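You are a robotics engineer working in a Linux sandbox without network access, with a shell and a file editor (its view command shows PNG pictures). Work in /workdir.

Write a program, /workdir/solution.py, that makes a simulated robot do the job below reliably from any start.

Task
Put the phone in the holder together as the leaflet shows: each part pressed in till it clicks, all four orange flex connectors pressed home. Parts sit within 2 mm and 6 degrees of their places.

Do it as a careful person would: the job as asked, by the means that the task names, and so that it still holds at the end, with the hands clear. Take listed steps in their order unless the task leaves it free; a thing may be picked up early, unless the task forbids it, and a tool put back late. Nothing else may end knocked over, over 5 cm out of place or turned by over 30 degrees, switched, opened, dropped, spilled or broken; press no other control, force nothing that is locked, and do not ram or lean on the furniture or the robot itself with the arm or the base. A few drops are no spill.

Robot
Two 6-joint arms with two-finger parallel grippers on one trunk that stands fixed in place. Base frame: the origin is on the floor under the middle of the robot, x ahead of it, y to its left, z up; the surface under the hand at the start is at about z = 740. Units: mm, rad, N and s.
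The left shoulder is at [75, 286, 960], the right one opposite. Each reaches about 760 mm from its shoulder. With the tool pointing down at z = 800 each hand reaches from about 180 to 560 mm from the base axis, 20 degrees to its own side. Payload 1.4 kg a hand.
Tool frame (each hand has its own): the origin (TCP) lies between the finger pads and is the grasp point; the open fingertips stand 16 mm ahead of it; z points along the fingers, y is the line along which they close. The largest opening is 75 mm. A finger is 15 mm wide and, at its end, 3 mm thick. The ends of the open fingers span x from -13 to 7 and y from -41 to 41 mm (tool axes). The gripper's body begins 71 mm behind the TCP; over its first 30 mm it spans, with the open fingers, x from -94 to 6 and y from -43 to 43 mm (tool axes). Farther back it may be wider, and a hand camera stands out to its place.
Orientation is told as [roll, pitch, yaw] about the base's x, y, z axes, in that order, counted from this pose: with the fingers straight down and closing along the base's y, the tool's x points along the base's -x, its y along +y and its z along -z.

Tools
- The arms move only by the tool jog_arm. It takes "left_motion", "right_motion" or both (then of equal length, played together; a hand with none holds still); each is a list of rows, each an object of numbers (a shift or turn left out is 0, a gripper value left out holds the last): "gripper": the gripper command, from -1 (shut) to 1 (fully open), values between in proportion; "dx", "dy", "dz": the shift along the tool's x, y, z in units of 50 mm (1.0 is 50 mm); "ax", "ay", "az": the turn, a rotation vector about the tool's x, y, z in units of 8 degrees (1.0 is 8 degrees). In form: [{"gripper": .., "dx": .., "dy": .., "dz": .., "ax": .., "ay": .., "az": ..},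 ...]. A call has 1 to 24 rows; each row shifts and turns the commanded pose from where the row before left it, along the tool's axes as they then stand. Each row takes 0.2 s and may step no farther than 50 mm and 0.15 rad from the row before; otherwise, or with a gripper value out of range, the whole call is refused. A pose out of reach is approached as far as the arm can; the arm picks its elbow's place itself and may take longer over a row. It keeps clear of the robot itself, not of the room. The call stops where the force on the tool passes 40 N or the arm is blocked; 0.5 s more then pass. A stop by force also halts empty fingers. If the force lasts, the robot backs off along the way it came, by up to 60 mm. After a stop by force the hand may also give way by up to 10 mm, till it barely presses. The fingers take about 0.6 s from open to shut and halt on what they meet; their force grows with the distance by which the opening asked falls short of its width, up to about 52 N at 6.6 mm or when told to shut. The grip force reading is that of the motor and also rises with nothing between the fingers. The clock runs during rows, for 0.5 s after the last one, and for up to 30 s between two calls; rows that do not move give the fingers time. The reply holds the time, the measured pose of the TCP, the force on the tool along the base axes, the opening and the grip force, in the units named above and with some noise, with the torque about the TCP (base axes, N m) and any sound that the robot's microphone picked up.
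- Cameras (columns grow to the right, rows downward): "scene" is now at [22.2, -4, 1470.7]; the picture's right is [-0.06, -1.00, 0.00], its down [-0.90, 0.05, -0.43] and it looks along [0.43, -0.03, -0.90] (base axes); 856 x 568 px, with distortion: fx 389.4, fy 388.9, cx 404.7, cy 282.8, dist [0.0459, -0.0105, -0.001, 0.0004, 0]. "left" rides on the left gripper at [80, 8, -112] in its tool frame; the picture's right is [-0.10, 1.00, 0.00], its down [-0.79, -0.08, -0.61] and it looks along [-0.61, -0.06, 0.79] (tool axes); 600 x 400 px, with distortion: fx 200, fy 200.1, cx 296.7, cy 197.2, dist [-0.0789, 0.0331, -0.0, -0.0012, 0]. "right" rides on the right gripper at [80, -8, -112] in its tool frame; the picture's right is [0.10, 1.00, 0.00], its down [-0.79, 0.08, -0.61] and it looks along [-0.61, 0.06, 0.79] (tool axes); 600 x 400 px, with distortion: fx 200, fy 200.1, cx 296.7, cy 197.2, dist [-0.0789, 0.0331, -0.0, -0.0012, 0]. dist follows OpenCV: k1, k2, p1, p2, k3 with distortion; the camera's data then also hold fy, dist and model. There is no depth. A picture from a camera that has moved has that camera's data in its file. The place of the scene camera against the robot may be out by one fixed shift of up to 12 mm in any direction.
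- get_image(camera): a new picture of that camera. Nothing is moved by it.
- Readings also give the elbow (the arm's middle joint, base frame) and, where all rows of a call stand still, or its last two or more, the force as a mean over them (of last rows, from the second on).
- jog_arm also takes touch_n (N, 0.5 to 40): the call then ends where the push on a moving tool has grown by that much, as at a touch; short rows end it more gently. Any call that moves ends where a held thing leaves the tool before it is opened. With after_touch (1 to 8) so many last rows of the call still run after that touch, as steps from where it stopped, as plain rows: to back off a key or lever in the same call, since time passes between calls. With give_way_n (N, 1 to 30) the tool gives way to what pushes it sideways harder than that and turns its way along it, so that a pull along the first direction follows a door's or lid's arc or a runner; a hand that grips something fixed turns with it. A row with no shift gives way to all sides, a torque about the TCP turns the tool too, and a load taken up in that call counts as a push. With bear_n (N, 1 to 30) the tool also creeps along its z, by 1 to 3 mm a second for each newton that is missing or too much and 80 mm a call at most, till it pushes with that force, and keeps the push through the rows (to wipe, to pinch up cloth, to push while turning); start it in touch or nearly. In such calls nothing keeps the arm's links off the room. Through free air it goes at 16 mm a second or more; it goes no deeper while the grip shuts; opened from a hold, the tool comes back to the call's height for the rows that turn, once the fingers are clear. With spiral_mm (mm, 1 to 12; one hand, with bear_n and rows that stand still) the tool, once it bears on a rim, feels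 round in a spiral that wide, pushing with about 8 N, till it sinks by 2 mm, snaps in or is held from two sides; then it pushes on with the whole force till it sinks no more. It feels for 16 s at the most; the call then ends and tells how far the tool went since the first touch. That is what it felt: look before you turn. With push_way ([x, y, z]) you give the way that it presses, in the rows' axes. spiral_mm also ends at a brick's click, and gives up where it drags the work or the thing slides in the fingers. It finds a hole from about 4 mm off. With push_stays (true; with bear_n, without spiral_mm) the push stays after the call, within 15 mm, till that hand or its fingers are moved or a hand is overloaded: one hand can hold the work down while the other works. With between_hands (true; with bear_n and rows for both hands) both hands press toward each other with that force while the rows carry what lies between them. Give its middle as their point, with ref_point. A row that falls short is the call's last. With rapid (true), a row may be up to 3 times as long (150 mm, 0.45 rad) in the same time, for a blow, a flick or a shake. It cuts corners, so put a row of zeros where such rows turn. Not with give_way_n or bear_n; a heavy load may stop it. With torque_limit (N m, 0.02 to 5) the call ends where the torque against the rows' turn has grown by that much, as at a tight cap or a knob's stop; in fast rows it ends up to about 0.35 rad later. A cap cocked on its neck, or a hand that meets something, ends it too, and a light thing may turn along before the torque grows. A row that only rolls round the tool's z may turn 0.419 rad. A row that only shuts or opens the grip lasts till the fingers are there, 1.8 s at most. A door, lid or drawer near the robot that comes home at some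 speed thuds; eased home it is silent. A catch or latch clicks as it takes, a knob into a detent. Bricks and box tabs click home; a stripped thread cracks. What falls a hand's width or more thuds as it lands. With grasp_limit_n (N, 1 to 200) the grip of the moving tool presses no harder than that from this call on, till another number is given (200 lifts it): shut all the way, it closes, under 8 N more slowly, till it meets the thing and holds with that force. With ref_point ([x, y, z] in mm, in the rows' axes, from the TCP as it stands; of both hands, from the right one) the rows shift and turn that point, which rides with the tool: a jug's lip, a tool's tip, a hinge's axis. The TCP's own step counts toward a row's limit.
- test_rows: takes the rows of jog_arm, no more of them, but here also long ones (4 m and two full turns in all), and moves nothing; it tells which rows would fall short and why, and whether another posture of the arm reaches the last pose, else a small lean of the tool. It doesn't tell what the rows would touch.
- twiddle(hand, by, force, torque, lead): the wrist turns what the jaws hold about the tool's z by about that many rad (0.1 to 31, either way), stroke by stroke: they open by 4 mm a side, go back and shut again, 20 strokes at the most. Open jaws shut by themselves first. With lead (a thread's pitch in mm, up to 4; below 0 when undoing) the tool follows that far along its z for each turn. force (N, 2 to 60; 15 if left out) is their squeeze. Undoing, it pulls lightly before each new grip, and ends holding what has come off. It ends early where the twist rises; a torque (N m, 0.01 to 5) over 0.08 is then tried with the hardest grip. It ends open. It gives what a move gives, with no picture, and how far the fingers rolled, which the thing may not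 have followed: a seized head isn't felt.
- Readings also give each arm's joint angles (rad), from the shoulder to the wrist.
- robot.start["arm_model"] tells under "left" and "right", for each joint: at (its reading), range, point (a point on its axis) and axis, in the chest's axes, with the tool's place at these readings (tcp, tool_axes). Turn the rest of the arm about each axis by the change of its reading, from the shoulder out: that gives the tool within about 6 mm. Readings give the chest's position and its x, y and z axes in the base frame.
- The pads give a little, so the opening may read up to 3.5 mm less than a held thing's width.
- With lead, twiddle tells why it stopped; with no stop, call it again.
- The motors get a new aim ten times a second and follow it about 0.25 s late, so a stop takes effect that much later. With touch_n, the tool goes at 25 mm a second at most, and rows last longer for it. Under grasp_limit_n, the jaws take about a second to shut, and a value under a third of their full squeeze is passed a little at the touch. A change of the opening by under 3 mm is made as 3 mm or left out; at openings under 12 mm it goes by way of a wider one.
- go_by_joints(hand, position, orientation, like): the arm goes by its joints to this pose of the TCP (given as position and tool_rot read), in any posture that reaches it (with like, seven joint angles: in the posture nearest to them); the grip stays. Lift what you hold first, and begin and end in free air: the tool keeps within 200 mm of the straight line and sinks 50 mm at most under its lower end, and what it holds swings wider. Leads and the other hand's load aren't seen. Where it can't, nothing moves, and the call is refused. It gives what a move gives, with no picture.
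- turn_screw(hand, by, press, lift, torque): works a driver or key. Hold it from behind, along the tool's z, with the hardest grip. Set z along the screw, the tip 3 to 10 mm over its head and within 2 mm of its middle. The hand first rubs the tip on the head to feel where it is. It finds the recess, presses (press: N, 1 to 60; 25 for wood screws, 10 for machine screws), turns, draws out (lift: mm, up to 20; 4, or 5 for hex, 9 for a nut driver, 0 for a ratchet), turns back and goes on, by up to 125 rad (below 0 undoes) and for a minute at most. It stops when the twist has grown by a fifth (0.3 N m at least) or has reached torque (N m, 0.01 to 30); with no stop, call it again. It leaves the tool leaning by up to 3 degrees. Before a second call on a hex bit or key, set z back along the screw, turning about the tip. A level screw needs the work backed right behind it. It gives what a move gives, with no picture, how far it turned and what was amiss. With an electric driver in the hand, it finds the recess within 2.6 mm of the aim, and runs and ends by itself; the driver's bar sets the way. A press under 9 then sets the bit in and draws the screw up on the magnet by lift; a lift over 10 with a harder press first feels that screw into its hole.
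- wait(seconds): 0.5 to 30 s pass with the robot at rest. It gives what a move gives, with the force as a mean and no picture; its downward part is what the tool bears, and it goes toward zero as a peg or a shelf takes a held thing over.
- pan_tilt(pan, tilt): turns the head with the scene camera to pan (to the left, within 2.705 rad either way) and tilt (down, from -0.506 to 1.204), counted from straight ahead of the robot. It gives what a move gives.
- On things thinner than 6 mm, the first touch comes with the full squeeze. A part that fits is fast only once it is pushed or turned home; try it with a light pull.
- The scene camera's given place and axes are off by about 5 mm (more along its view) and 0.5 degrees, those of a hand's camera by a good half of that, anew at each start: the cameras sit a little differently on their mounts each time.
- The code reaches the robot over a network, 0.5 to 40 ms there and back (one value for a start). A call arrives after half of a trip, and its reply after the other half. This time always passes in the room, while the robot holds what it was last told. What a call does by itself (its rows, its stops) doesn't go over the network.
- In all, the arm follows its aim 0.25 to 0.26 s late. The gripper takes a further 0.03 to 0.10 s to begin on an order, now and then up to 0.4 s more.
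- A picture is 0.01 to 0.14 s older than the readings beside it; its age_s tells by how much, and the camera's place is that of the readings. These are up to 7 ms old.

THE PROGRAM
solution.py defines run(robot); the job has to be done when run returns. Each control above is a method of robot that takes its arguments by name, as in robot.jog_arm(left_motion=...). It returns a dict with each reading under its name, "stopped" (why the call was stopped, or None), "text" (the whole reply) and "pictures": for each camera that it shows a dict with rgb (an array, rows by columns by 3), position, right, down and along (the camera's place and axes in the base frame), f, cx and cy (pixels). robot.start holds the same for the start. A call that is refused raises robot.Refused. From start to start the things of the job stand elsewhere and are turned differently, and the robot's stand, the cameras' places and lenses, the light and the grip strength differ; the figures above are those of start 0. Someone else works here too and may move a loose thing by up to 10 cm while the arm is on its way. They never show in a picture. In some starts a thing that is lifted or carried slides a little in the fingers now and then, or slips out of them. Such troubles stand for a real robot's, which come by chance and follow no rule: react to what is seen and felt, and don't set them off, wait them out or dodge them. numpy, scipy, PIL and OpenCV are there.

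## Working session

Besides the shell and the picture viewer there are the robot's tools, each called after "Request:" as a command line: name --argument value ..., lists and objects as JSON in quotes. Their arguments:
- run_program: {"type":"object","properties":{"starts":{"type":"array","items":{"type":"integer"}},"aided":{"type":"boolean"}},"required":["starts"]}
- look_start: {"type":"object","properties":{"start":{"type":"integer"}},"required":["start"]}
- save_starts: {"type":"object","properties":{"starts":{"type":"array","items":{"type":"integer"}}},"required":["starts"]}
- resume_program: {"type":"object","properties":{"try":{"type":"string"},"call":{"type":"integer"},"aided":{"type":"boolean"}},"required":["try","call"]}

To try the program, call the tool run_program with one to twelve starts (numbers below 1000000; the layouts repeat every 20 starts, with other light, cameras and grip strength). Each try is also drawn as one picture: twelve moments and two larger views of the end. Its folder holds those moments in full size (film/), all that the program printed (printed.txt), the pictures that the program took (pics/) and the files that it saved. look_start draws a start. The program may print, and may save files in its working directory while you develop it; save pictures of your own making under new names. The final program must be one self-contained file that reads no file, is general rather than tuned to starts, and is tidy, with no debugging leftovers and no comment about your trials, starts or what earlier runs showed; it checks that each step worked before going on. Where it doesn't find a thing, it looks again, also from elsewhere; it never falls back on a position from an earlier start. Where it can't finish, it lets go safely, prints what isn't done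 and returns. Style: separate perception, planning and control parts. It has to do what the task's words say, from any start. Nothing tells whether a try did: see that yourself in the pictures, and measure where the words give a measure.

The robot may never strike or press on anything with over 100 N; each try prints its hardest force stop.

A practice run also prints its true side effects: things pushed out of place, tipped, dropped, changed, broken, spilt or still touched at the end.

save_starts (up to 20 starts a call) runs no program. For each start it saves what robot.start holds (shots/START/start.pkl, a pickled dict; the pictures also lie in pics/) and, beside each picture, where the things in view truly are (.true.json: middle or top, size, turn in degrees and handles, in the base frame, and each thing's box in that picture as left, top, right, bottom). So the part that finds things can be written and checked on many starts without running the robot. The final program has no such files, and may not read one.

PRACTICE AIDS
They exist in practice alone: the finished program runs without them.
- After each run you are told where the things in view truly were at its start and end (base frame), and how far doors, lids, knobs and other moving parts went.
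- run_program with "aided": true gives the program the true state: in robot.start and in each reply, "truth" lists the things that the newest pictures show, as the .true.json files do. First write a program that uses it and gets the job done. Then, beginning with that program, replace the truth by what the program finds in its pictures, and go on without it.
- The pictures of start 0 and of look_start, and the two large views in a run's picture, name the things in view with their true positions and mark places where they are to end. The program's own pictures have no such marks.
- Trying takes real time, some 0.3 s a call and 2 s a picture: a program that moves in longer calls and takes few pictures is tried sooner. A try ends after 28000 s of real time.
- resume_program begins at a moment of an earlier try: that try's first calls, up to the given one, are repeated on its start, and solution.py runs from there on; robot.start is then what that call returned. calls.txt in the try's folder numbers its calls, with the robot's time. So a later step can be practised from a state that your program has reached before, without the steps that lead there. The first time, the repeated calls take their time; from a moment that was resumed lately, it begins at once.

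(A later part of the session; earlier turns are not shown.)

```bash
cd /workdir && cat src/a_head.py src/a_model.py src/a_place.py src/e_world.py
```

```text
import contextlib
import functools
import itertools
import math
import re
from collections import namedtuple

import cv2
import numpy as np
from scipy import fft, optimize
from scipy.spatial.transform import Rotation

# ---------------------------------------------------------------------------
# What the things look like (mm).  The workplace frame has its origin on the
# table under the middle of the phone; x points away from the robot, y left.
# ---------------------------------------------------------------------------

PALETTE = dict(
    sheet=(85, 130, 172), line=(103, 149, 191), mat=(83, 156, 147), post=(92, 171, 161), plate=(162, 163, 168),
    yellow=(230, 185, 65), navy=(68, 79, 102), dark=(57, 57, 59), floor=(183, 180, 180), pale=(162, 162, 182),
    grey=(73, 73, 76), lilac=(179, 141, 219), orange=(205, 115, 40), tan=(175, 155, 122), white=(218, 208, 206),
    steel=(162, 158, 154), metal=(205, 204, 202), black=(33, 34, 35), lens=(36, 36, 40), red=(199, 78, 72),
    blue=(72, 106, 178), pcb=(57, 97, 74), ivory=(240, 232, 200), olive=(175, 155, 100), gold=(205, 170, 87),
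    tin=(228, 227, 227), copper=(224, 140, 92), brass=(196, 167, 80), print=(150, 152, 155),
    faint=(82, 84, 88), label=(205, 206, 210), coal=(78, 80, 83), ash=(112, 115, 120), tape=(160, 128, 72),
    finger=(42, 44, 44), pad=(66, 70, 68))
SHINY = {"metal", "tin", "copper", "brass"}     # these look dull or bright with the angle of view
SIDE_SHADE = dict(plate=0.7, mat=0.55, dark=0.6, steel=0.5, navy=0.5)     # else 0.36


def block(colour, x, y, length, width, z0, z1, radius=0, wall=0):
    """A slab given by its middle and its size."""
    return colour, x - length / 2, x + length / 2, y - width / 2, y + width / 2, z0, z1, radius, wall


def disc(colour, x, y, diameter, z0, z1):
    return block(colour, x, y, diameter, diameter, z0, z1, diameter)


def corners(x, y):
    return [(x, y), (-x, y), (-x, -y), (x, -y)]


def shield(colour, length, width):
    return [block(colour, 0, 0, length, width, 0, 2)] + [
        block("dark", x, y, 1, 1, 2, 2) for x, y in corners(length / 2 - 2, width / 2 - 2)]


def board(colour, length, width, x, y):
    return [block(colour, 0, 0, length, width, 0, BOARD)] + [
        disc(shade, *corner, size, BOARD, BOARD)
        for corner in corners(x, y) for shade, size in (("ivory", 3.6), ("lens", 1.8))]


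def plate(length, width, radius):
    """Corners of a plate whose two corners on the +y side (radius < 0: -y side) are round."""
    size, angles = abs(radius), np.linspace(0, math.pi / 2, 5)
    arc = np.c_[length / 2 - size + size * np.cos(angles), width / 2 - size + size * np.sin(angles)]
    rim = np.r_[arc, arc[::-1] * (-1, 1), [(-length / 2, -width / 2), (length / 2, -width / 2)]]
    return rim * np.sign(radius)


def fence(x, y, length, width):
    return block("steel", x, y, length + 1.9, width + 1.9, BOARD, BOARD + 1.2, 0, 0.5)


def socket(x, y, length):
    return [block("gold", x, y, length, 2.8, BOARD, BOARD + 1.1),
            block("lens", x, y, length, 0.9, BOARD + 1.1, BOARD + 1.1)]


MAT, POST, FLOOR, BOARD = 3.0, 9.9, 16.9, 1.2
SHAPES = {
    "light sensor": [block("red", 0, 0, 9, 6, 0, 3), disc("lens", 2, 0, 2.2, 3, 3),
                     disc("lens", -2, 0, 2.2, 3, 3)],
    "selfie camera": [block("dark", 0, 0, 6, 6, 0, 2.6), disc("metal", 0, 0, 5.3, 2.6, 3.3),
                      disc("lens", 0, 0, 3, 3.3, 3.3)],
    "earpiece": [block("metal", 0, 0, 13, 6, 0, 3.1), block("grey", 0, 0, 9.2, 3.1, 3.1, 3.1)],
    "logic board": board("pcb", 58, 37, 26.4, 15.9) + [
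        fence(21.7, 7.05, 10, 16), fence(0.5, 6, 20, 18), fence(-20.3, 9.9, 12, 12),
        fence(-21.7, -8.45, 8, 8),
        block("gold", -20.3, 9.9, 9.6, 9.6, BOARD, BOARD), block("gold", -21.7, -8.45, 6.7, 6.7, BOARD, BOARD),
        block("dark", 21.5, 9.25, 6.7, 7.8, BOARD, 1.8), block("dark", 20.6, 2.1, 3.5, 3.3, BOARD, 1.8),
        block("dark", 0.5, 8.5, 13.7, 8.8, BOARD, 1.8), block("dark", -1.4, 0.45, 7.6, 3.5, BOARD, 1.8),
        *socket(22, -13.05, 7.6), *socket(4.6, -13.05, 15.6), *socket(-10.1, -13.05, 5.6)],
    "tin shield": shield("tin", 10, 16),
    "copper shield": shield("copper", 20, 18),
    "wide-angle camera": [block("blue", 0, 0, 8, 8, 0, 3.3), disc("dark", 0, 0, 6.4, 3.3, 4.1),
                          disc("lens", 0, 0, 4.4, 4.1, 4.1)],
    "main camera": [block("metal", 0, 0, 12, 12, 0, 3.6), disc("dark", 0, 0, 9.4, 3.6, 4.3),
                    disc("lens", 0, 0, 6, 4.3, 4.3)],
    "port board": board("blue", 26, 27, 10, 11) + [
        fence(0, 0.15, 15, 9), block("dark", 0, 1.5, 10.6, 4.5, BOARD, 1.6),
        block("dark", -1.5, -2.7, 5.7, 2, BOARD, 1.6), *socket(0, 9.1, 9.7),
        block("metal", 0, -10.05, 8.2, 6.6, BOARD, 3.6)],
    "brass shield": shield("brass", 15, 9),
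    "vibration motor": [disc("metal", 0, 0, 10, 0, 3), disc("grey", 0, 0, 7.2, 3, 3)],
    "earphone jack": [block("ivory", 0, 0, 6, 12, 0, 4)] + [
        block("olive", 0, y, 4.6, 1.1, 4, 4) for y in (-3.4, 0, 3.4)],
    "loudspeaker": [block("dark", 0, 0, 15, 23, 0, 3.6), block("metal", 0, 0, 10.2, 14.6, 3.6, 3.6),
                    block("grey", 0, 0, 5.8, 10, 3.6, 3.6)],
    "pouch battery": [block("dark", 0, 0, 58, 76, 0, 5), block("yellow", 0, 36, 55, 4, 5, 5),
                      block("print", 20, 16.75, 5, 31.5, 5, 5), block("faint", 10, 7.75, 3.5, 49.5, 5, 5),
                      block("print", -1.25, 9.25, 6.5, 46.5, 5, 5), block("faint", -18, 14.25, 15, 36.5, 5, 5),
                      block("label", -18.5, -22.75, 12, 22.5, 5, 5)],
    "speaker cover": [("coal", plate(74, 34, -10), 0, 1), block("ash", 8.5, 3.9, 30, 18.6, 1, 1),
                      block("tape", 31.8, 1.75, 3, 21.1, 1, 1), block("tape", -8.85, -13.3, 30.3, 3, 1, 1)],
    "camera cover": [("coal", plate(74, 52, 10).clip((x0, y0), (x1, y1)), 0, 1) for x0, x1, y0, y1 in (
        (-13, 37, -26, 26), (-37, -27, -26, 26), (-27, -13, 12, 26), (-27, -13, -26, -18.5))] + [
        block("ash", 9.3, -4.05, 30.2, 35.5, 1, 1), block("tape", 32.65, -2, 3.3, 38, 1, 1),
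        block("tape", -6.5, 21.8, 31, 3, 1, 1)]}

# The leaflet's order.  For each part: what it sits on, its seat there (x, y, z), and in how
# many turns about its upright axis it looks and fits the same.
STEPS = [
    ("light sensor", None, (-19, 75.75, FLOOR), 2), ("selfie camera", None, (0, 75.75, FLOOR), 4),
    ("earpiece", None, (20.1, 75.75, FLOOR), 2), ("logic board", None, (0, 51.4, FLOOR), 1),
    ("tin shield", "logic board", (21.7, 7.05, BOARD), 2), ("copper shield", "logic board", (0.5, 6, BOARD), 2),
    ("wide-angle camera", "logic board", (-21.7, -8.45, BOARD), 4),
    ("main camera", "logic board", (-20.3, 9.9, BOARD), 4), ("port board", None, (0, -65.9, FLOOR), 1),
    ("brass shield", "port board", (0, 0.15, BOARD), 2), ("vibration motor", None, (27.35, -58.3, FLOOR), 4),
    ("earphone jack", None, (21.57, -72.25, FLOOR), 2), ("loudspeaker", None, (-24.5, -64.6, FLOOR), 2),
    ("pouch battery", None, (0, -8.5, FLOOR), 1), ("speaker cover", None, (0, -65, 21), 1),
    ("camera cover", None, (0, 56.7, 21), 1)]

ROUND = {"vibration motor"}
FAINT = {"selfie camera"}       # its corners do not show against the dark frame

# Flex connectors: what they hang on, their hinge there (x, y, z, turn), width and open angle.
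CONNECTORS = [("display connector", None, (4.4, 30.7, 19.5, 0), 16, 2.09),
              ("fingerprint connector", None, (-10.1, 30.7, 19.5, 0), 6, 2.09),
              ("port connector", None, (-0.2, -48.8, 20.2, math.pi), 10, 2.09),
              ("battery connector", "pouch battery", (21.5, 38.5, 3, 0), 8, 1.66)]
FLAP_LENGTH, PLUG_AT = 10.6, 7.5

ORDER = [name for name, *_ in STEPS[:13] + CONNECTORS[:3] + STEPS[13:14] + CONNECTORS[3:] + STEPS[14:]]

# A finger from its tip up, in tool axes: x and z of its near and far edge, then how far its
# inner face and the outer side of its near and far edge stand off the opening.
FINGER = np.array([(6, 16.1, -4.5, 16, 0.1, 2.6, 2.6), (5.8, -9.6, -18.9, 1.8, 0.3, 7.7, 6),
                   (5.7, -27.4, -37.7, -20, 1.5, 15, 11), (5.3, -48.5, -60, -40, 2.8, 24.2, 16)])
SHUT_OVERLAP = 2.25

# The holder with the phone's frame in it, and the two mats.
PLATE, FRAME_TOP, FRAME_HALF = 13.6, 19.7, np.array([36.75, 81.85])
BY_STOPS = np.array([(x, y, FLOOR + 0.6) for x, y in corners(36.75, 28) + corners(22, 81.85)])
OUTWARD = np.trunc(BY_STOPS / (*FRAME_HALF, math.inf))      # the frame's wall beside the stops; the way it faces
HOLDER = [
    block("plate", 0, 0, 111, 203.2, MAT, PLATE),
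    *(block("yellow", x, y, 7.4, 13.2, PLATE, 18.2) for x, y in corners(41.05, 58)),
    *(block("yellow", 0, y, 27.5, 7.3, PLATE, 18.2) for y in (86, -86)),
    block("navy", 0, 0, *2 * FRAME_HALF, PLATE, FRAME_TOP, 9.45, 1.3),
    block("dark", 0, 0, 71.2, 161.4, FLOOR, FLOOR, 8.5),
    *((colour, *extent, FLOOR, FLOOR) for colour, *extent in (
        ("floor", -30.1, 30.1, -50.8, 71), ("pale", -12.1, 11.9, 46.4, 66.2), ("grey", -27.3, -15.5, 55.4, 67.2),
        ("dark", 17.4, 27.1, -43.2, 24.9), ("dark", -27.2, -19.6, -43.2, 24.9),
        ("lilac", 15.4, 25.1, -14.2, -8.2), ("lilac", 15.4, 25.1, -40.3, -34.4), ("lilac", -27.3, -17.6, -14.2, -8.2),
        ("orange", [(12.3, 30.1), (-3.3, 30.1), (-3.3, -20.1), (4.7, -20.1), (12.3, -8)]),
        ("orange", [(4.7, -14.8), (-3.3, -14.8), (-4.8, -22.1), (-4.8, -47.4), (4.7, -47.4)]),
        ("orange", -13.1, -7.4, 12.2, 30.1), ("white", 0.9, 11.2, 3.7, 14))),
    *(block("steel", x, 11.4, 0.7, 117, FLOOR, 18.7) for x in (30.35, -30.35)),
    block("steel", 0, 70.9, 59.5, 0.4, FLOOR, 18.7), block("steel", 0, 31.05, 59.5, 2.5, FLOOR, 19.3),
    block("steel", 0, -49.15, 59.5, 2.6, FLOOR, 18.7), block("steel", 33.3, 5.3, 0.6, 112, FLOOR, 17.3),
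    *(block("steel", *extent, FLOOR, 18.2, radius, 0.47) for *extent, radius in (
        (20, 75.75, 14.9, 8.7, 0), (0, 75.75, 8.4, 8.7, 0), (-19.05, 75.75, 11, 8.7, 0),
        (27.35, -58.3, 12, 12.4, 6), (21.5, -72.2, 8.6, 14, 0), (-24.55, -64.4, 17.1, 25.4, 0))),
    *(block("black", x, -66.5, 1.1, 28.1, FLOOR, 17.3) for x in (14, -14))]
MATS = [block("mat", -20.2, y, 249.1, 199, 0, MAT) for y in (224.9, -224.9)]
GRID = ([block("line", 50 * k - 10.3, 0, 0.8, 900, 0, 0) for k in range(-4, 4)]
        + [block("line", -40, 50 * k - 10.3, 400, 0.8, 0, 0) for k in range(-8, 10)])
WORKPLACE = (-190, 115, -385, 385)

# The mats have a post for each part, 0.7 times its size: x, y and turn in degrees.
POSTS = {
    "light sensor": (-115, 275, 5), "selfie camera": (-115, 155, 8), "earpiece": (-115, 215, -6),
    "logic board": (45, 170, -4), "tin shield": (-62, 225, -7), "copper shield": (-62, 160, 6),
    "wide-angle camera": (-12, 225, -5), "main camera": (-62, 290, 9.5), "camera cover": (52, 280, 3),
    "port board": (-112, -163, 5), "brass shield": (-112, -230, -7), "vibration motor": (-112, -287, 0),
    "earphone jack": (-55, -240, 8), "loudspeaker": (-55, -167, -6), "pouch battery": (42, -183, 3),
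    "speaker cover": (42, -287, -4)}

TABLE = 740.0                                   # the table's height in the robot's base frame
LEVER = np.array([1, 1, 1, 150, 150, 150])      # weighs a twist's turn against its shift
# ---------------------------------------------------------------------------
# Perception: the workplace as known so far
# ---------------------------------------------------------------------------

USABLE_ROWS = 224
FLAT = np.eye(6)[[0, 1, 5]]


class Part:
    """A loose part.  Its pose is that of the middle of its underside, None while unknown."""

    def __init__(self, name, base, seat, turns):
        self.name, self.base, self.seat_on_base, self.turns = name, base, pose(seat), turns
        self.mesh, self.dull_mesh = Mesh(SHAPES[name]), Mesh(SHAPES[name], 0.5)
        self.round, self.faint = name in ROUND, name in FAINT
        self.carrier = any(under == name for _, under, *_ in STEPS)
        high = self.mesh.quads.max((0, 1))
        self.size = high * (2, 2, 1)
        self.small = self.size[:2].max() < 24
        self.thickness = SHAPES[name][0][-1 if len(SHAPES[name][0]) == 4 else 6]
        self.turned = pose((0, 0, high[2]), rotation((0, math.pi, 0)))
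        self.upside_down = self.side_in_doubt = False
        self.box = np.array([(x, y, z) for x, y in corners(*high[:2]) for z in (0, high[2])])
        x, y, turn = POSTS[name]
        self.post = flat_pose(x, y, POST, math.radians(turn))
        self.post_outline = apply(self.post, 0.7 * self.box[::2])[:, :2]
        grid = np.array(list(itertools.product(np.linspace(-1, 1, 21), repeat=2)))
        grid = grid[np.linalg.norm(grid, axis=1) < (1.01 if self.round else 2)]
        self.underside = np.c_[grid * high[:2], np.zeros(len(grid))]
        self.pose, self.views, self.last_seen = None, [], None
        self.grips, self.misses, self.presses = [], [], []      # the tool's poses at each of these
        self.swings = 0
        self.doubted = []                                       # where a close view did not show it
        self.surveyed = self.done = False

    @property
    def seat(self):
        return self.base.pose @ self.seat_on_base if self.base else self.seat_on_base

    @property
    def stance(self):
        """The pose of its shape in the frame in which it lies."""
        return self.turned if self.upside_down else pose()

    @property
    def flank(self):
        """How far up its sides reach as it lies."""
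        return self.size[2] if self.upside_down else self.thickness

    @property
    def may_have_tumbled(self):
        return bool(self.grips) and self.size[:2].max() < 30

    def lose(self, near=None):
        """Forget where the part is; near tells where to look first."""
        self.pose, self.views, self.last_seen = None, [], None if near is None else near[:2]

    def settle_in(self):
        """Note that the part has clicked home; for one that carries others its play counts."""
        at = self.pose if self.carrier and self.pose is not None and self.over_seat else self.seat
        self.pose, self.done = flat_pose(*at[:2, 3], self.seat[2, 3], yaw_of(at)), True

    def ruled_out(self, at):
        """Whether the fingers have tried there time and again, and found nothing."""
        return sum(np.linalg.norm((tip_of(failed) - at[:3, 3])[:2]) < 10 for failed in self.misses) >= 3

    @property
    def over_seat(self):
        return np.linalg.norm((self.pose - self.seat)[:3, 3]) < 4


class Connector:
    """A flap that swings about the x axis of its hinge and lies along +y when home."""

    def __init__(self, name, base, hinge, width, angle):
        self.name, self.base, self.hinge_on_base, self.angle = name, base, flat_pose(*hinge), angle
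        self.width, self.done = width, False
        self.mesh = Mesh([block("orange", 0, FLAP_LENGTH / 2, width, FLAP_LENGTH, 0.3, 0.6),
                          block("tan", 0, FLAP_LENGTH - 2.1, width, 4.2, 0.6, 0.8),
                          block("black", 0, PLUG_AT, width - 2, 1.4, -0.8, 0.3)])

    @property
    def hinge(self):
        return self.base.pose @ self.hinge_on_base if self.base else self.hinge_on_base

    def body(self, base_pose=np.eye(4)):
        return Body(self.mesh, base_pose @ self.hinge_on_base @ pose(axes=rotation((self.angle, 0, 0))))


class World:
    """The fixed things, the parts and the connectors."""

    def __init__(self):
        self.parts = {}
        for name, base, seat, turns in STEPS:
            self.parts[name] = Part(name, self.parts.get(base), seat, turns)
        posts = [("post", part.post_outline, MAT, POST) for part in self.parts.values()]
        self.fixed = Body(Mesh(HOLDER + MATS + GRID + posts), pose())
        self.connectors = {name: Connector(name, self.parts.get(base), *rest) for name, base, *rest in CONNECTORS}

    def bodies_of(self, part, at, dull=False):
        flaps = [flap.body(at) for flap in self.connectors.values() if flap.base is part]
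        return [Body(part.dull_mesh if dull else part.mesh, at @ part.stance)] + flaps

    def bodies(self, without=None):
        bodies = [self.fixed] + [flap.body() for flap in self.connectors.values() if flap.base is None]
        for part in self.parts.values():
            if part.pose is not None and part is not without:
                bodies += self.bodies_of(part, part.pose)
        return bodies


class Relief:
    """The height of everything known, on a grid over the workplace."""

    SCALE, CORNER, SIZE = 2.0, np.array([-260.0, -440.0]), (1760, 920)

    def __init__(self, bodies):
        quads = np.concatenate([apply(body.pose, body.mesh.quads[body.mesh.normals @ body.pose[2, :3] > 1e-6])
                                for body in bodies])
        tops, outlines = quads[:, :, 2].max(1), np.int32((quads[:, :, :2] - self.CORNER) * self.SCALE * 16)
        self.heights = {0: np.zeros(self.SIZE, np.float32)}
        for k in np.argsort(tops):
            cv2.fillConvexPoly(self.heights[0], outlines[k], float(tops[k]), cv2.LINE_8, 4)

    def under(self, points, margin=0):
        """The greatest height within margin of each point."""
        if margin not in self.heights:
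            size = 2 * round(margin * self.SCALE) + 1
            round_patch = cv2.getStructuringElement(cv2.MORPH_ELLIPSE, (size, size))
            self.heights[margin] = cv2.dilate(self.heights[0], round_patch)
        cells = np.rint((points[..., :2] - self.CORNER) * self.SCALE).astype(int)
        return self.heights[margin][cells[..., 1].clip(0, self.SIZE[0] - 1), cells[..., 0].clip(0, self.SIZE[1] - 1)]

    def rise_needed(self, points, margin=1.0):
        """How far the points must go up to be clear of everything."""
        return float((self.under(points, margin) - points[:, 2]).max())


def snapshot(arm):
    """A view from the hand's camera, at the pose that the arm's calibration expects."""
    picture = arm.robot.get_image(camera=arm.side)["pictures"][arm.side]
    arm.read_pose = camera_of(picture) @ inverse(arm.given_mount)
    arm.joints = arm.kinematics.solve(arm.read_pose, arm.joints)[0]
    opening = arm.opening or -SHUT_OVERLAP
    return View(*straighten(picture, USABLE_ROWS, arm.blur), arm.tool @ arm.mount,
                finger_faces(opening, arm.mount), opening)


def locate_camera(arm, world, view, held=()):
    """Find the true pose of a view's camera, and teach it to the arm.

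    held lists point sets, in tool axes, of what rides with the hand.
    """
    fingers = view.fingers
    view.fingers = fingers + [("finger", apply(inverse(arm.mount), points)) for points in held]
    expected, doubt, slope = arm.calibration.expect(arm.joints, arm.mount)
    view.camera = expected
    rough = np.sqrt(np.diag(doubt)[:3].max()) > 4
    information = track(view, world.bodies(), 4 * doubt, (8, 4, 2, 1) if rough else (4, 2, 1))
    noise = 2 * np.linalg.inv(information + np.diag(LEVER ** 2) * 1e-4) + np.diag((0.03 / LEVER) ** 2)
    view.fingers = fingers
    arm.calibration.learn(slope, twist_between(expected, view.camera), noise)


def fit_mount(arm, views, bodies):
    """Find how the camera sits on the hand, and its blur, from the fingers in these views."""
    window = (176, 152, 424, 212)
    for soften, rounds in ((3.0, 4), (1.2, 3), (0.0, 5)):
        def residuals(twist):
            for view in views:
                view.fingers = finger_faces(view.opening, nudged(arm.given_mount, twist))
                drawn = view.drawn(window, bodies, soften=soften)[0]
                yield view.seen(window, soften), drawn, crop(view.valid, window), 5 + 2 * soften
        twist = fit(lambda twist: list(residuals(twist)), twist_between(arm.given_mount, arm.mount),
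                    (0.4 + soften / 3) / LEVER, np.r_[[2.5] * 3, [0.004] * 3], rounds, np.zeros(6))[0]
        remount(arm, nudged(arm.given_mount, twist))

    def misfit(blur):
        for view in views:
            view.lens.blur = blur
        return sum((compare(*pair)[0] ** 2).sum() for pair in residuals(twist))
    arm.blur = min(np.arange(0.4, 2.0, 0.1), key=misfit)


def remount(arm, mount):
    """Take a better pose of the camera on the hand, keeping what was learnt of the camera."""
    arm.calibration.state[30:] += arm.mount[:3, 3] - mount[:3, 3]
    arm.mount = mount


def fit_part(world, part, start, views, basis=FLAT, spread=(2, 2, 0.1), softenings=(1.5, 0.0)):
    """A part's pose fitted to views, from start on, along the twists in basis (its own axes)."""
    others = world.bodies(part)
    if part.round or part.faint and start[2, 3] > FLOOR - 1:
        basis, spread = basis[basis[:, 5] == 0], np.array(spread)[basis[:, 5] == 0]
    reach = np.linalg.norm(part.size) / 2
    steps = 0.3 / (np.linalg.norm(basis[:, :3], axis=1) + reach * np.linalg.norm(basis[:, 3:], axis=1))
    values = np.zeros(len(basis))

    def posed(values):
        return start @ nudged(pose(), values @ basis)

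    for soften in softenings:
        frames = []
        for view in views:
            window = view.window(apply(posed(values), part.box), 6 + 2 * soften)
            if window:
                frames.append((view, window, view.seen(window, soften)))

        def residuals(values):
            return [(seen, view.drawn(window, others, world.bodies_of(part, posed(values)), soften)[0],
                     crop(view.valid, window), 4 + 2 * soften) for view, window, seen in frames]
        values = fit(residuals, values, steps * (1 + soften), spread, 5, np.zeros(len(basis)))[0]
    return posed(values)
```

Request:
run_program --starts '[520,521,524]' --aided true

```text
start 520: the program ran to its end; ended at 319 s after 158 calls; force stops 0; side effects: none; picture: runs/043_start520/film.png
truly, at the start (base frame, mm): earpiece middle [257.0, 204.0, 745.0], turned -101.0 degrees; light sensor middle [261.0, 275.0, 752.0], turned -85.0 degrees; logic board middle [421.0, 174.0, 751.0], turned -96.0 degrees; copper shield middle [356.0, 181.0, 744.0], turned -82.0 degrees; tin shield middle [291.0, 254.0, 744.0], turned -88.0 degrees; main camera middle [327.0, 268.0, 745.0], turned -74.0 degrees; port board middle [264.0, -165.0, 752.0], turned -79.0 degrees; brass shield middle [316.0, -283.0, 744.0], turned -73.0 degrees; vibration motor middle [264.0, -287.0, 752.0], turned -90.0 degrees; loudspeaker middle [355.0, -206.0, 745.0], turned -116.0 degrees; earphone jack middle [279.0, -236.0, 745.0], turned -69.0 degrees; pouch battery middle [418.0, -183.0, 752.0], turned -87.0 degrees; camera cover middle [423.0, 274.0, 750.0], turned -91.0 degrees; speaker cover middle [418.0, -287.0, 750.0], turned -94.0 degrees; phone frame middle [376.0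, 0.0, 757.0], turned -90.0 degrees; phone leaflet middle [648.0, 2.0, 873.0], turned -94.0 degrees
truly, at the end (base frame, mm): selfie camera middle [316.0, 164.0, 752.0], turned -90.0 degrees; earpiece middle [257.0, 204.0, 745.0], turned -101.0 degrees; logic board middle [423.0, 175.0, 751.0], turned -95.0 degrees; copper shield middle [356.0, 181.0, 744.0], turned -82.0 degrees; tin shield middle [289.0, 261.0, 744.0], turned -88.0 degrees; main camera middle [323.0, 274.0, 745.0], turned -75.0 degrees; wide-angle camera middle [364.0, 225.0, 752.0], turned -95.0 degrees; port board middle [264.0, -165.0, 752.0], turned -79.0 degrees; brass shield middle [316.0, -283.0, 744.0], turned -73.0 degrees; vibration motor middle [264.0, -287.0, 752.0], turned -90.0 degrees; loudspeaker middle [351.0, -216.0, 745.0], turned -116.0 degrees; earphone jack middle [279.0, -236.0, 745.0], turned -69.0 degrees; pouch battery middle [418.0, -183.0, 752.0], turned -87.0 degrees; camera cover middle [423.0, 274.0, 750.0], turned -91.0 degrees; speaker cover middle [418.0, -287.0, 750.0], turned -94.0 degrees; round cell middle [258.0, -530.0, 752.0], turned -90.0 degrees
truly, parts that move: display connector turns from 0 (shut) to 125 (open) degrees: 120 at the start, 120 to 120 on the way, 120 at the end; fingerprint connector turns from 0 (shut) to 125 (open) degrees: 120 at the start, 120 to 120 on the way, 120 at the end; pouch battery connector turns from 0 (shut) to 125 (open) degrees: 95 at the start, 95 to 95 on the way, 95 at the end; port connector turns from 0 (shut) to 125 (open) degrees: 120 at the start, 120 to 120 on the way, 120 at the end
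82 c46 p14 MARKS tin shield 0.62 ['0.61', '0.62'] T[0 0 0] y-0 t0/0
95 c52 p15 SWING tin shield left [-85.3 259.1 9] [-84.8 244.8 6] -87.4 [0 0.6 -0.8]
129 c70 p19 search tin shield ['tin s'] [-87 260.7 3] False T[0 0.3 0] y-0 t0/0
137 c75 p21 MARKS tin shield 0.69 ['0.66', '0.72'] T[-0.1 0.3 0] y-0 t0/0
143 c79 p23 MARKS main camera 0.98 ['0.97', '0.99'] T[0.2 -0.5 -0.2] y-1 t0/0
155 c85 p24 SWING main camera left [-50.4 271.5 8.4] [-47 259.6 6] -73.8 [-0.2 0.5 -0.8]
189 c104 p28 search main camera ['main '] [-52.8 273.6 3] False T[-0.2 0.4 -0.2] y-0 t0/0
198 c109 p30 MARKS main camera 0.98 ['0.99', '0.98'] T[-0.3 0.5 -0.2] y0 t0/0
252 c122 p35 MARKS loudspeaker 0.69 ['0.70', '0.69'] T[-0.2 -0.2 0.2] y0 t0/0
264 c128 p36 SWING loudspeaker right [-25 -214.5 15.1] [-15.9 -195.4 6.4] 64.2 [-0.2 -0.5 -0.8]
285 c138 p37 >> right hand out of reach, approached as far as the arm can: row 1 (row 1: the arm can't take that pose from this posture; short by 0.0 mm and 0.0
285 c138 p37 TROUBLE the right arm fell short
306 c150 p40 search loudspeaker ['louds'] [-24.9 -216.1 3] True T[-0.1 0.1 0.2] y0 t0/0
314 c154 p42 MARKS loudspeaker 0.67 ['0.67', '0.68'] T[-0.1 -0.1 0.2] y0 t0/0
319 c158 p42 FINAL unseen ['light', 'selfi', 'earpi', 'logic', 'tin s', 'coppe', 'wide-', 'main ', 'port ', 'brass', 'vibra', 'earph', 'louds', 'pouch', 'speak'
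done 0 0 clock 319 calls 158 pics 43 real 533 cpu 64

start 521: the program ran to its end; ended at 355 s after 170 calls; force stops 0; side effects: none; picture: runs/043_start521/film.png
truly, at the start (base frame, mm): earpiece middle [408.0, 322.0, 745.0], turned -94.0 degrees; logic board middle [571.0, 270.0, 751.0], turned -94.0 degrees; copper shield middle [449.0, 283.0, 744.0], turned -90.0 degrees; tin shield middle [488.0, 344.0, 744.0], turned -77.0 degrees; main camera middle [510.0, 294.0, 745.0], turned -62.0 degrees; wide-angle camera middle [514.0, 325.0, 752.0], turned -95.0 degrees; port board middle [414.0, -88.0, 745.0], turned -80.0 degrees; brass shield middle [489.0, -64.0, 744.0], turned -125.0 degrees; vibration motor middle [414.0, -187.0, 752.0], turned -90.0 degrees; loudspeaker middle [487.0, -104.0, 745.0], turned -77.0 degrees; earphone jack middle [415.0, -141.0, 745.0], turned -104.0 degrees; pouch battery middle [568.0, -83.0, 752.0], turned -87.0 degrees; camera cover middle [572.0, 379.0, 750.0], turned -89.0 degrees; speaker cover middle [568.0, -187.0, 750.0], turned -94.0 degrees; round cell middle [408.0, -430.0, 752.0], turned -90.0 degrees; round cell middle [408.0, -530.0, 752.0], turned 90.0 degrees
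truly, at the end (base frame, mm): selfie camera middle [411.0, 255.0, 752.0], turned -82.0 degrees; earpiece middle [408.0, 322.0, 745.0], turned -94.0 degrees; logic board middle [571.0, 270.0, 751.0], turned -94.0 degrees; copper shield middle [449.0, 283.0, 744.0], turned -90.0 degrees; tin shield middle [485.0, 350.0, 744.0], turned -76.0 degrees; main camera middle [407.0, 165.0, 742.0], turned -89.0 degrees; wide-angle camera middle [514.0, 325.0, 752.0], turned -95.0 degrees; port board middle [414.0, -88.0, 745.0], turned -80.0 degrees; brass shield middle [489.0, -64.0, 744.0], turned -125.0 degrees; vibration motor middle [414.0, -187.0, 752.0], turned -90.0 degrees; loudspeaker middle [493.0, -102.0, 745.0], turned -77.0 degrees; earphone jack middle [415.0, -141.0, 745.0], turned -104.0 degrees; pouch battery middle [568.0, -83.0, 752.0], turned -87.0 degrees; camera cover middle [572.0, 379.0, 750.0], turned -89.0 degrees; speaker cover middle [568.0, -187.0, 750.0], turned -94.0 degrees; round cell middle [408.0, -430.0, 752.0], turned -90.0 degrees
truly, parts that move: fingerprint connector turns from 0 (shut) to 125 (open) degrees: 120 at the start, 120 to 120 on the way, 120 at the end; display connector turns from 0 (shut) to 125 (open) degrees: 120 at the start, 120 to 120 on the way, 120 at the end; pouch battery connector turns from 0 (shut) to 125 (open) degrees: 95 at the start, 95 to 95 on the way, 95 at the end
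88 c46 p14 MARKS tin shield 0.72 ['0.75', '0.70'] T[0.3 0 0] y0 t0/0
100 c52 p15 SWING tin shield left [-39.5 249.1 9.2] [-36.3 235 6] -76.9 [-0.1 0.6 -0.8]
135 c71 p19 search tin shield ['tin s'] [-41 249.9 3] False T[0 0.1 0] y-0 t0/0
142 c75 p21 MARKS tin shield 0.81 ['0.87', '0.76'] T[0 0.2 0] y0 t0/0
150 c80 p23 MARKS main camera 0.96 ['0.96', '0.96'] T[0.3 0.2 -0.2] y1 t0/0
193 c103 p27 SWING main camera left [-119 63.2 5] [-118.8 52.2 3] -88.5 [0 0.6 -0.8]
228 c122 p31 search main camera ['main '] [-119.1 64.7 0] False T[0.1 0.3 -0.1] y-1 t0/0
236 c126 p33 MARKS main camera 1.00 ['0.99', '1.01'] T[0.1 0.2 -0.1] y-0 t0/0
300 c142 p38 MARKS loudspeaker 0.64 ['0.64', '0.63'] T[-0.6 -0.3 0.2] y-0 t0/0
322 c152 p39 TROUBLE the fingers missed the loudspeaker
342 c162 p42 search loudspeaker ['louds'] [-33.1 -202.4 3] True T[0.1 0.4 0.2] y-1 t0/0
350 c166 p44 MARKS loudspeaker 0.64 ['0.64', '0.64'] T[-0.1 0.2 0.2] y-0 t0/0
355 c170 p44 FINAL unseen ['light', 'selfi', 'earpi', 'logic', 'tin s', 'coppe', 'wide-', 'main ', 'port ', 'brass', 'vibra', 'earph', 'louds', 'pouch', 'speak'
done 0 0 clock 355 calls 170 pics 45 real 604 cpu 83

start 524: the program ran to its end; ended at 393 s after 191 calls; force stops 0; side effects: none; picture: runs/043_start524/film.png
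truly, at the start (base frame, mm): earpiece middle [446.0, 214.0, 745.0], turned -120.0 degrees; logic board middle [515.0, 121.0, 751.0], turned -98.0 degrees; copper shield middle [403.0, 110.0, 749.0], turned -82.0 degrees; tin shield middle [438.0, 141.0, 744.0], turned -84.0 degrees; main camera middle [502.0, 171.0, 745.0], turned -65.0 degrees; port board middle [364.0, -223.0, 752.0], turned -80.0 degrees; brass shield middle [368.0, -306.0, 744.0], turned -129.0 degrees; vibration motor middle [364.0, -337.0, 752.0], turned -90.0 degrees; loudspeaker middle [407.0, -234.0, 745.0], turned -80.0 degrees; pouch battery middle [518.0, -233.0, 752.0], turned -87.0 degrees; camera cover middle [528.0, 230.0, 750.0], turned -87.0 degrees; speaker cover middle [518.0, -337.0, 750.0], turned -94.0 degrees; phone frame middle [476.0, -50.0, 757.0], turned -90.0 degrees; display connector middle [480.0, -22.0, 765.0], turned to 120.0 degrees (shut 0.0, open 125.0); round cell middle [358.0, -580.0, 752.0], turned -90.0 degrees; round cell middle [407.0, -580.0, 752.0], turned 90.0 degrees
truly, at the end (base frame, mm): selfie camera middle [361.0, 105.0, 752.0], turned -82.0 degrees; earpiece middle [446.0, 214.0, 745.0], turned -120.0 degrees; logic board middle [515.0, 121.0, 751.0], turned -98.0 degrees; copper shield middle [403.0, 110.0, 749.0], turned -82.0 degrees; tin shield middle [438.0, 141.0, 744.0], turned -84.0 degrees; main camera middle [357.0, 10.0, 742.0], turned -54.0 degrees; wide-angle camera middle [464.0, 175.0, 752.0], turned -95.0 degrees; port board middle [364.0, -223.0, 752.0], turned -80.0 degrees; brass shield middle [368.0, -306.0, 744.0], turned -129.0 degrees; loudspeaker middle [468.0, -277.0, 745.0], turned -50.0 degrees; pouch battery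 middle [518.0, -233.0, 752.0], turned -87.0 degrees; camera cover middle [528.0, 230.0, 750.0], turned -87.0 degrees; speaker cover middle [518.0, -337.0, 750.0], turned -94.0 degrees; round cell middle [358.0, -580.0, 752.0], turned -90.0 degrees; round cell middle [407.0, -580.0, 752.0], turned 90.0 degrees; round cell middle [457.0, -580.0, 752.0], turned -90.0 degrees
truly, parts that move: display connector turns from 0 (shut) to 125 (open) degrees: 120 at the start, 120 to 120 on the way, 120 at the end; fingerprint connector turns from 0 (shut) to 125 (open) degrees: 120 at the start, 120 to 120 on the way, 120 at the end; pouch battery connector turns from 0 (shut) to 125 (open) degrees: 95 at the start, 95 to 95 on the way, 95 at the end; port connector turns from 0 (shut) to 125 (open) degrees: 120 at the start, 120 to 120 on the way, 120 at the end
91 c44 p14 MARKS tin shield 0.65 ['0.65', '0.64'] T[0.2 -0.4 0] y0 t0/0
106 c50 p15 TROUBLE the left hand has come down on something
123 c60 p18 search tin shield ['tin s'] [-38.2 191.4 3] True T[0.2 -0.4 0] y-0 t0/0
130 c64 p20 MARKS tin shield 0.67 ['0.67', '0.67'] T[0.2 -0.4 0] y0 t0/0
136 c68 p22 MARKS main camera 0.94 ['0.95', '0.93'] T[-0.2 -0.4 -0.2] y0 t0/0
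229 c120 p32 SWING main camera left [-119.4 58.7 4.7] [-110.7 64.9 3] 35.0 [-0.5 -0.3 -0.8]
266 c140 p36 search main camera ['main '] [-118.8 60 0] False T[-0.2 0 -0.1] y0 t0/0
273 c144 p38 MARKS main camera 0.96 ['0.94', '0.98'] T[-0.2 -0.1 -0.1] y1 t0/0
331 c158 p43 MARKS loudspeaker 0.65 ['0.67', '0.64'] T[-0.4 -0.2 0.2] y-0 t0/0
346 c165 p44 SWING loudspeaker right [-16.1 -217.6 7.2] [-19.8 -213.2 7.2] -49.2 [0.4 -0.4 -0.8]
380 c183 p48 search loudspeaker ['louds'] [-8.1 -226.7 3] False T[0.1 -0.3 0.2] y-0 t0/0
388 c187 p50 MARKS loudspeaker 0.64 ['0.68', '0.61'] T[0.1 -0.5 0.2] y-0 t0/0
393 c191 p50 FINAL unseen ['light', 'selfi', 'earpi', 'logic', 'tin s', 'coppe', 'wide-', 'main ', 'port ', 'brass', 'vibra', 'earph', 'louds', 'pouch', 'speak'
done 0 0 clock 393 calls 191 pics 51 real 641 cpu 86
```

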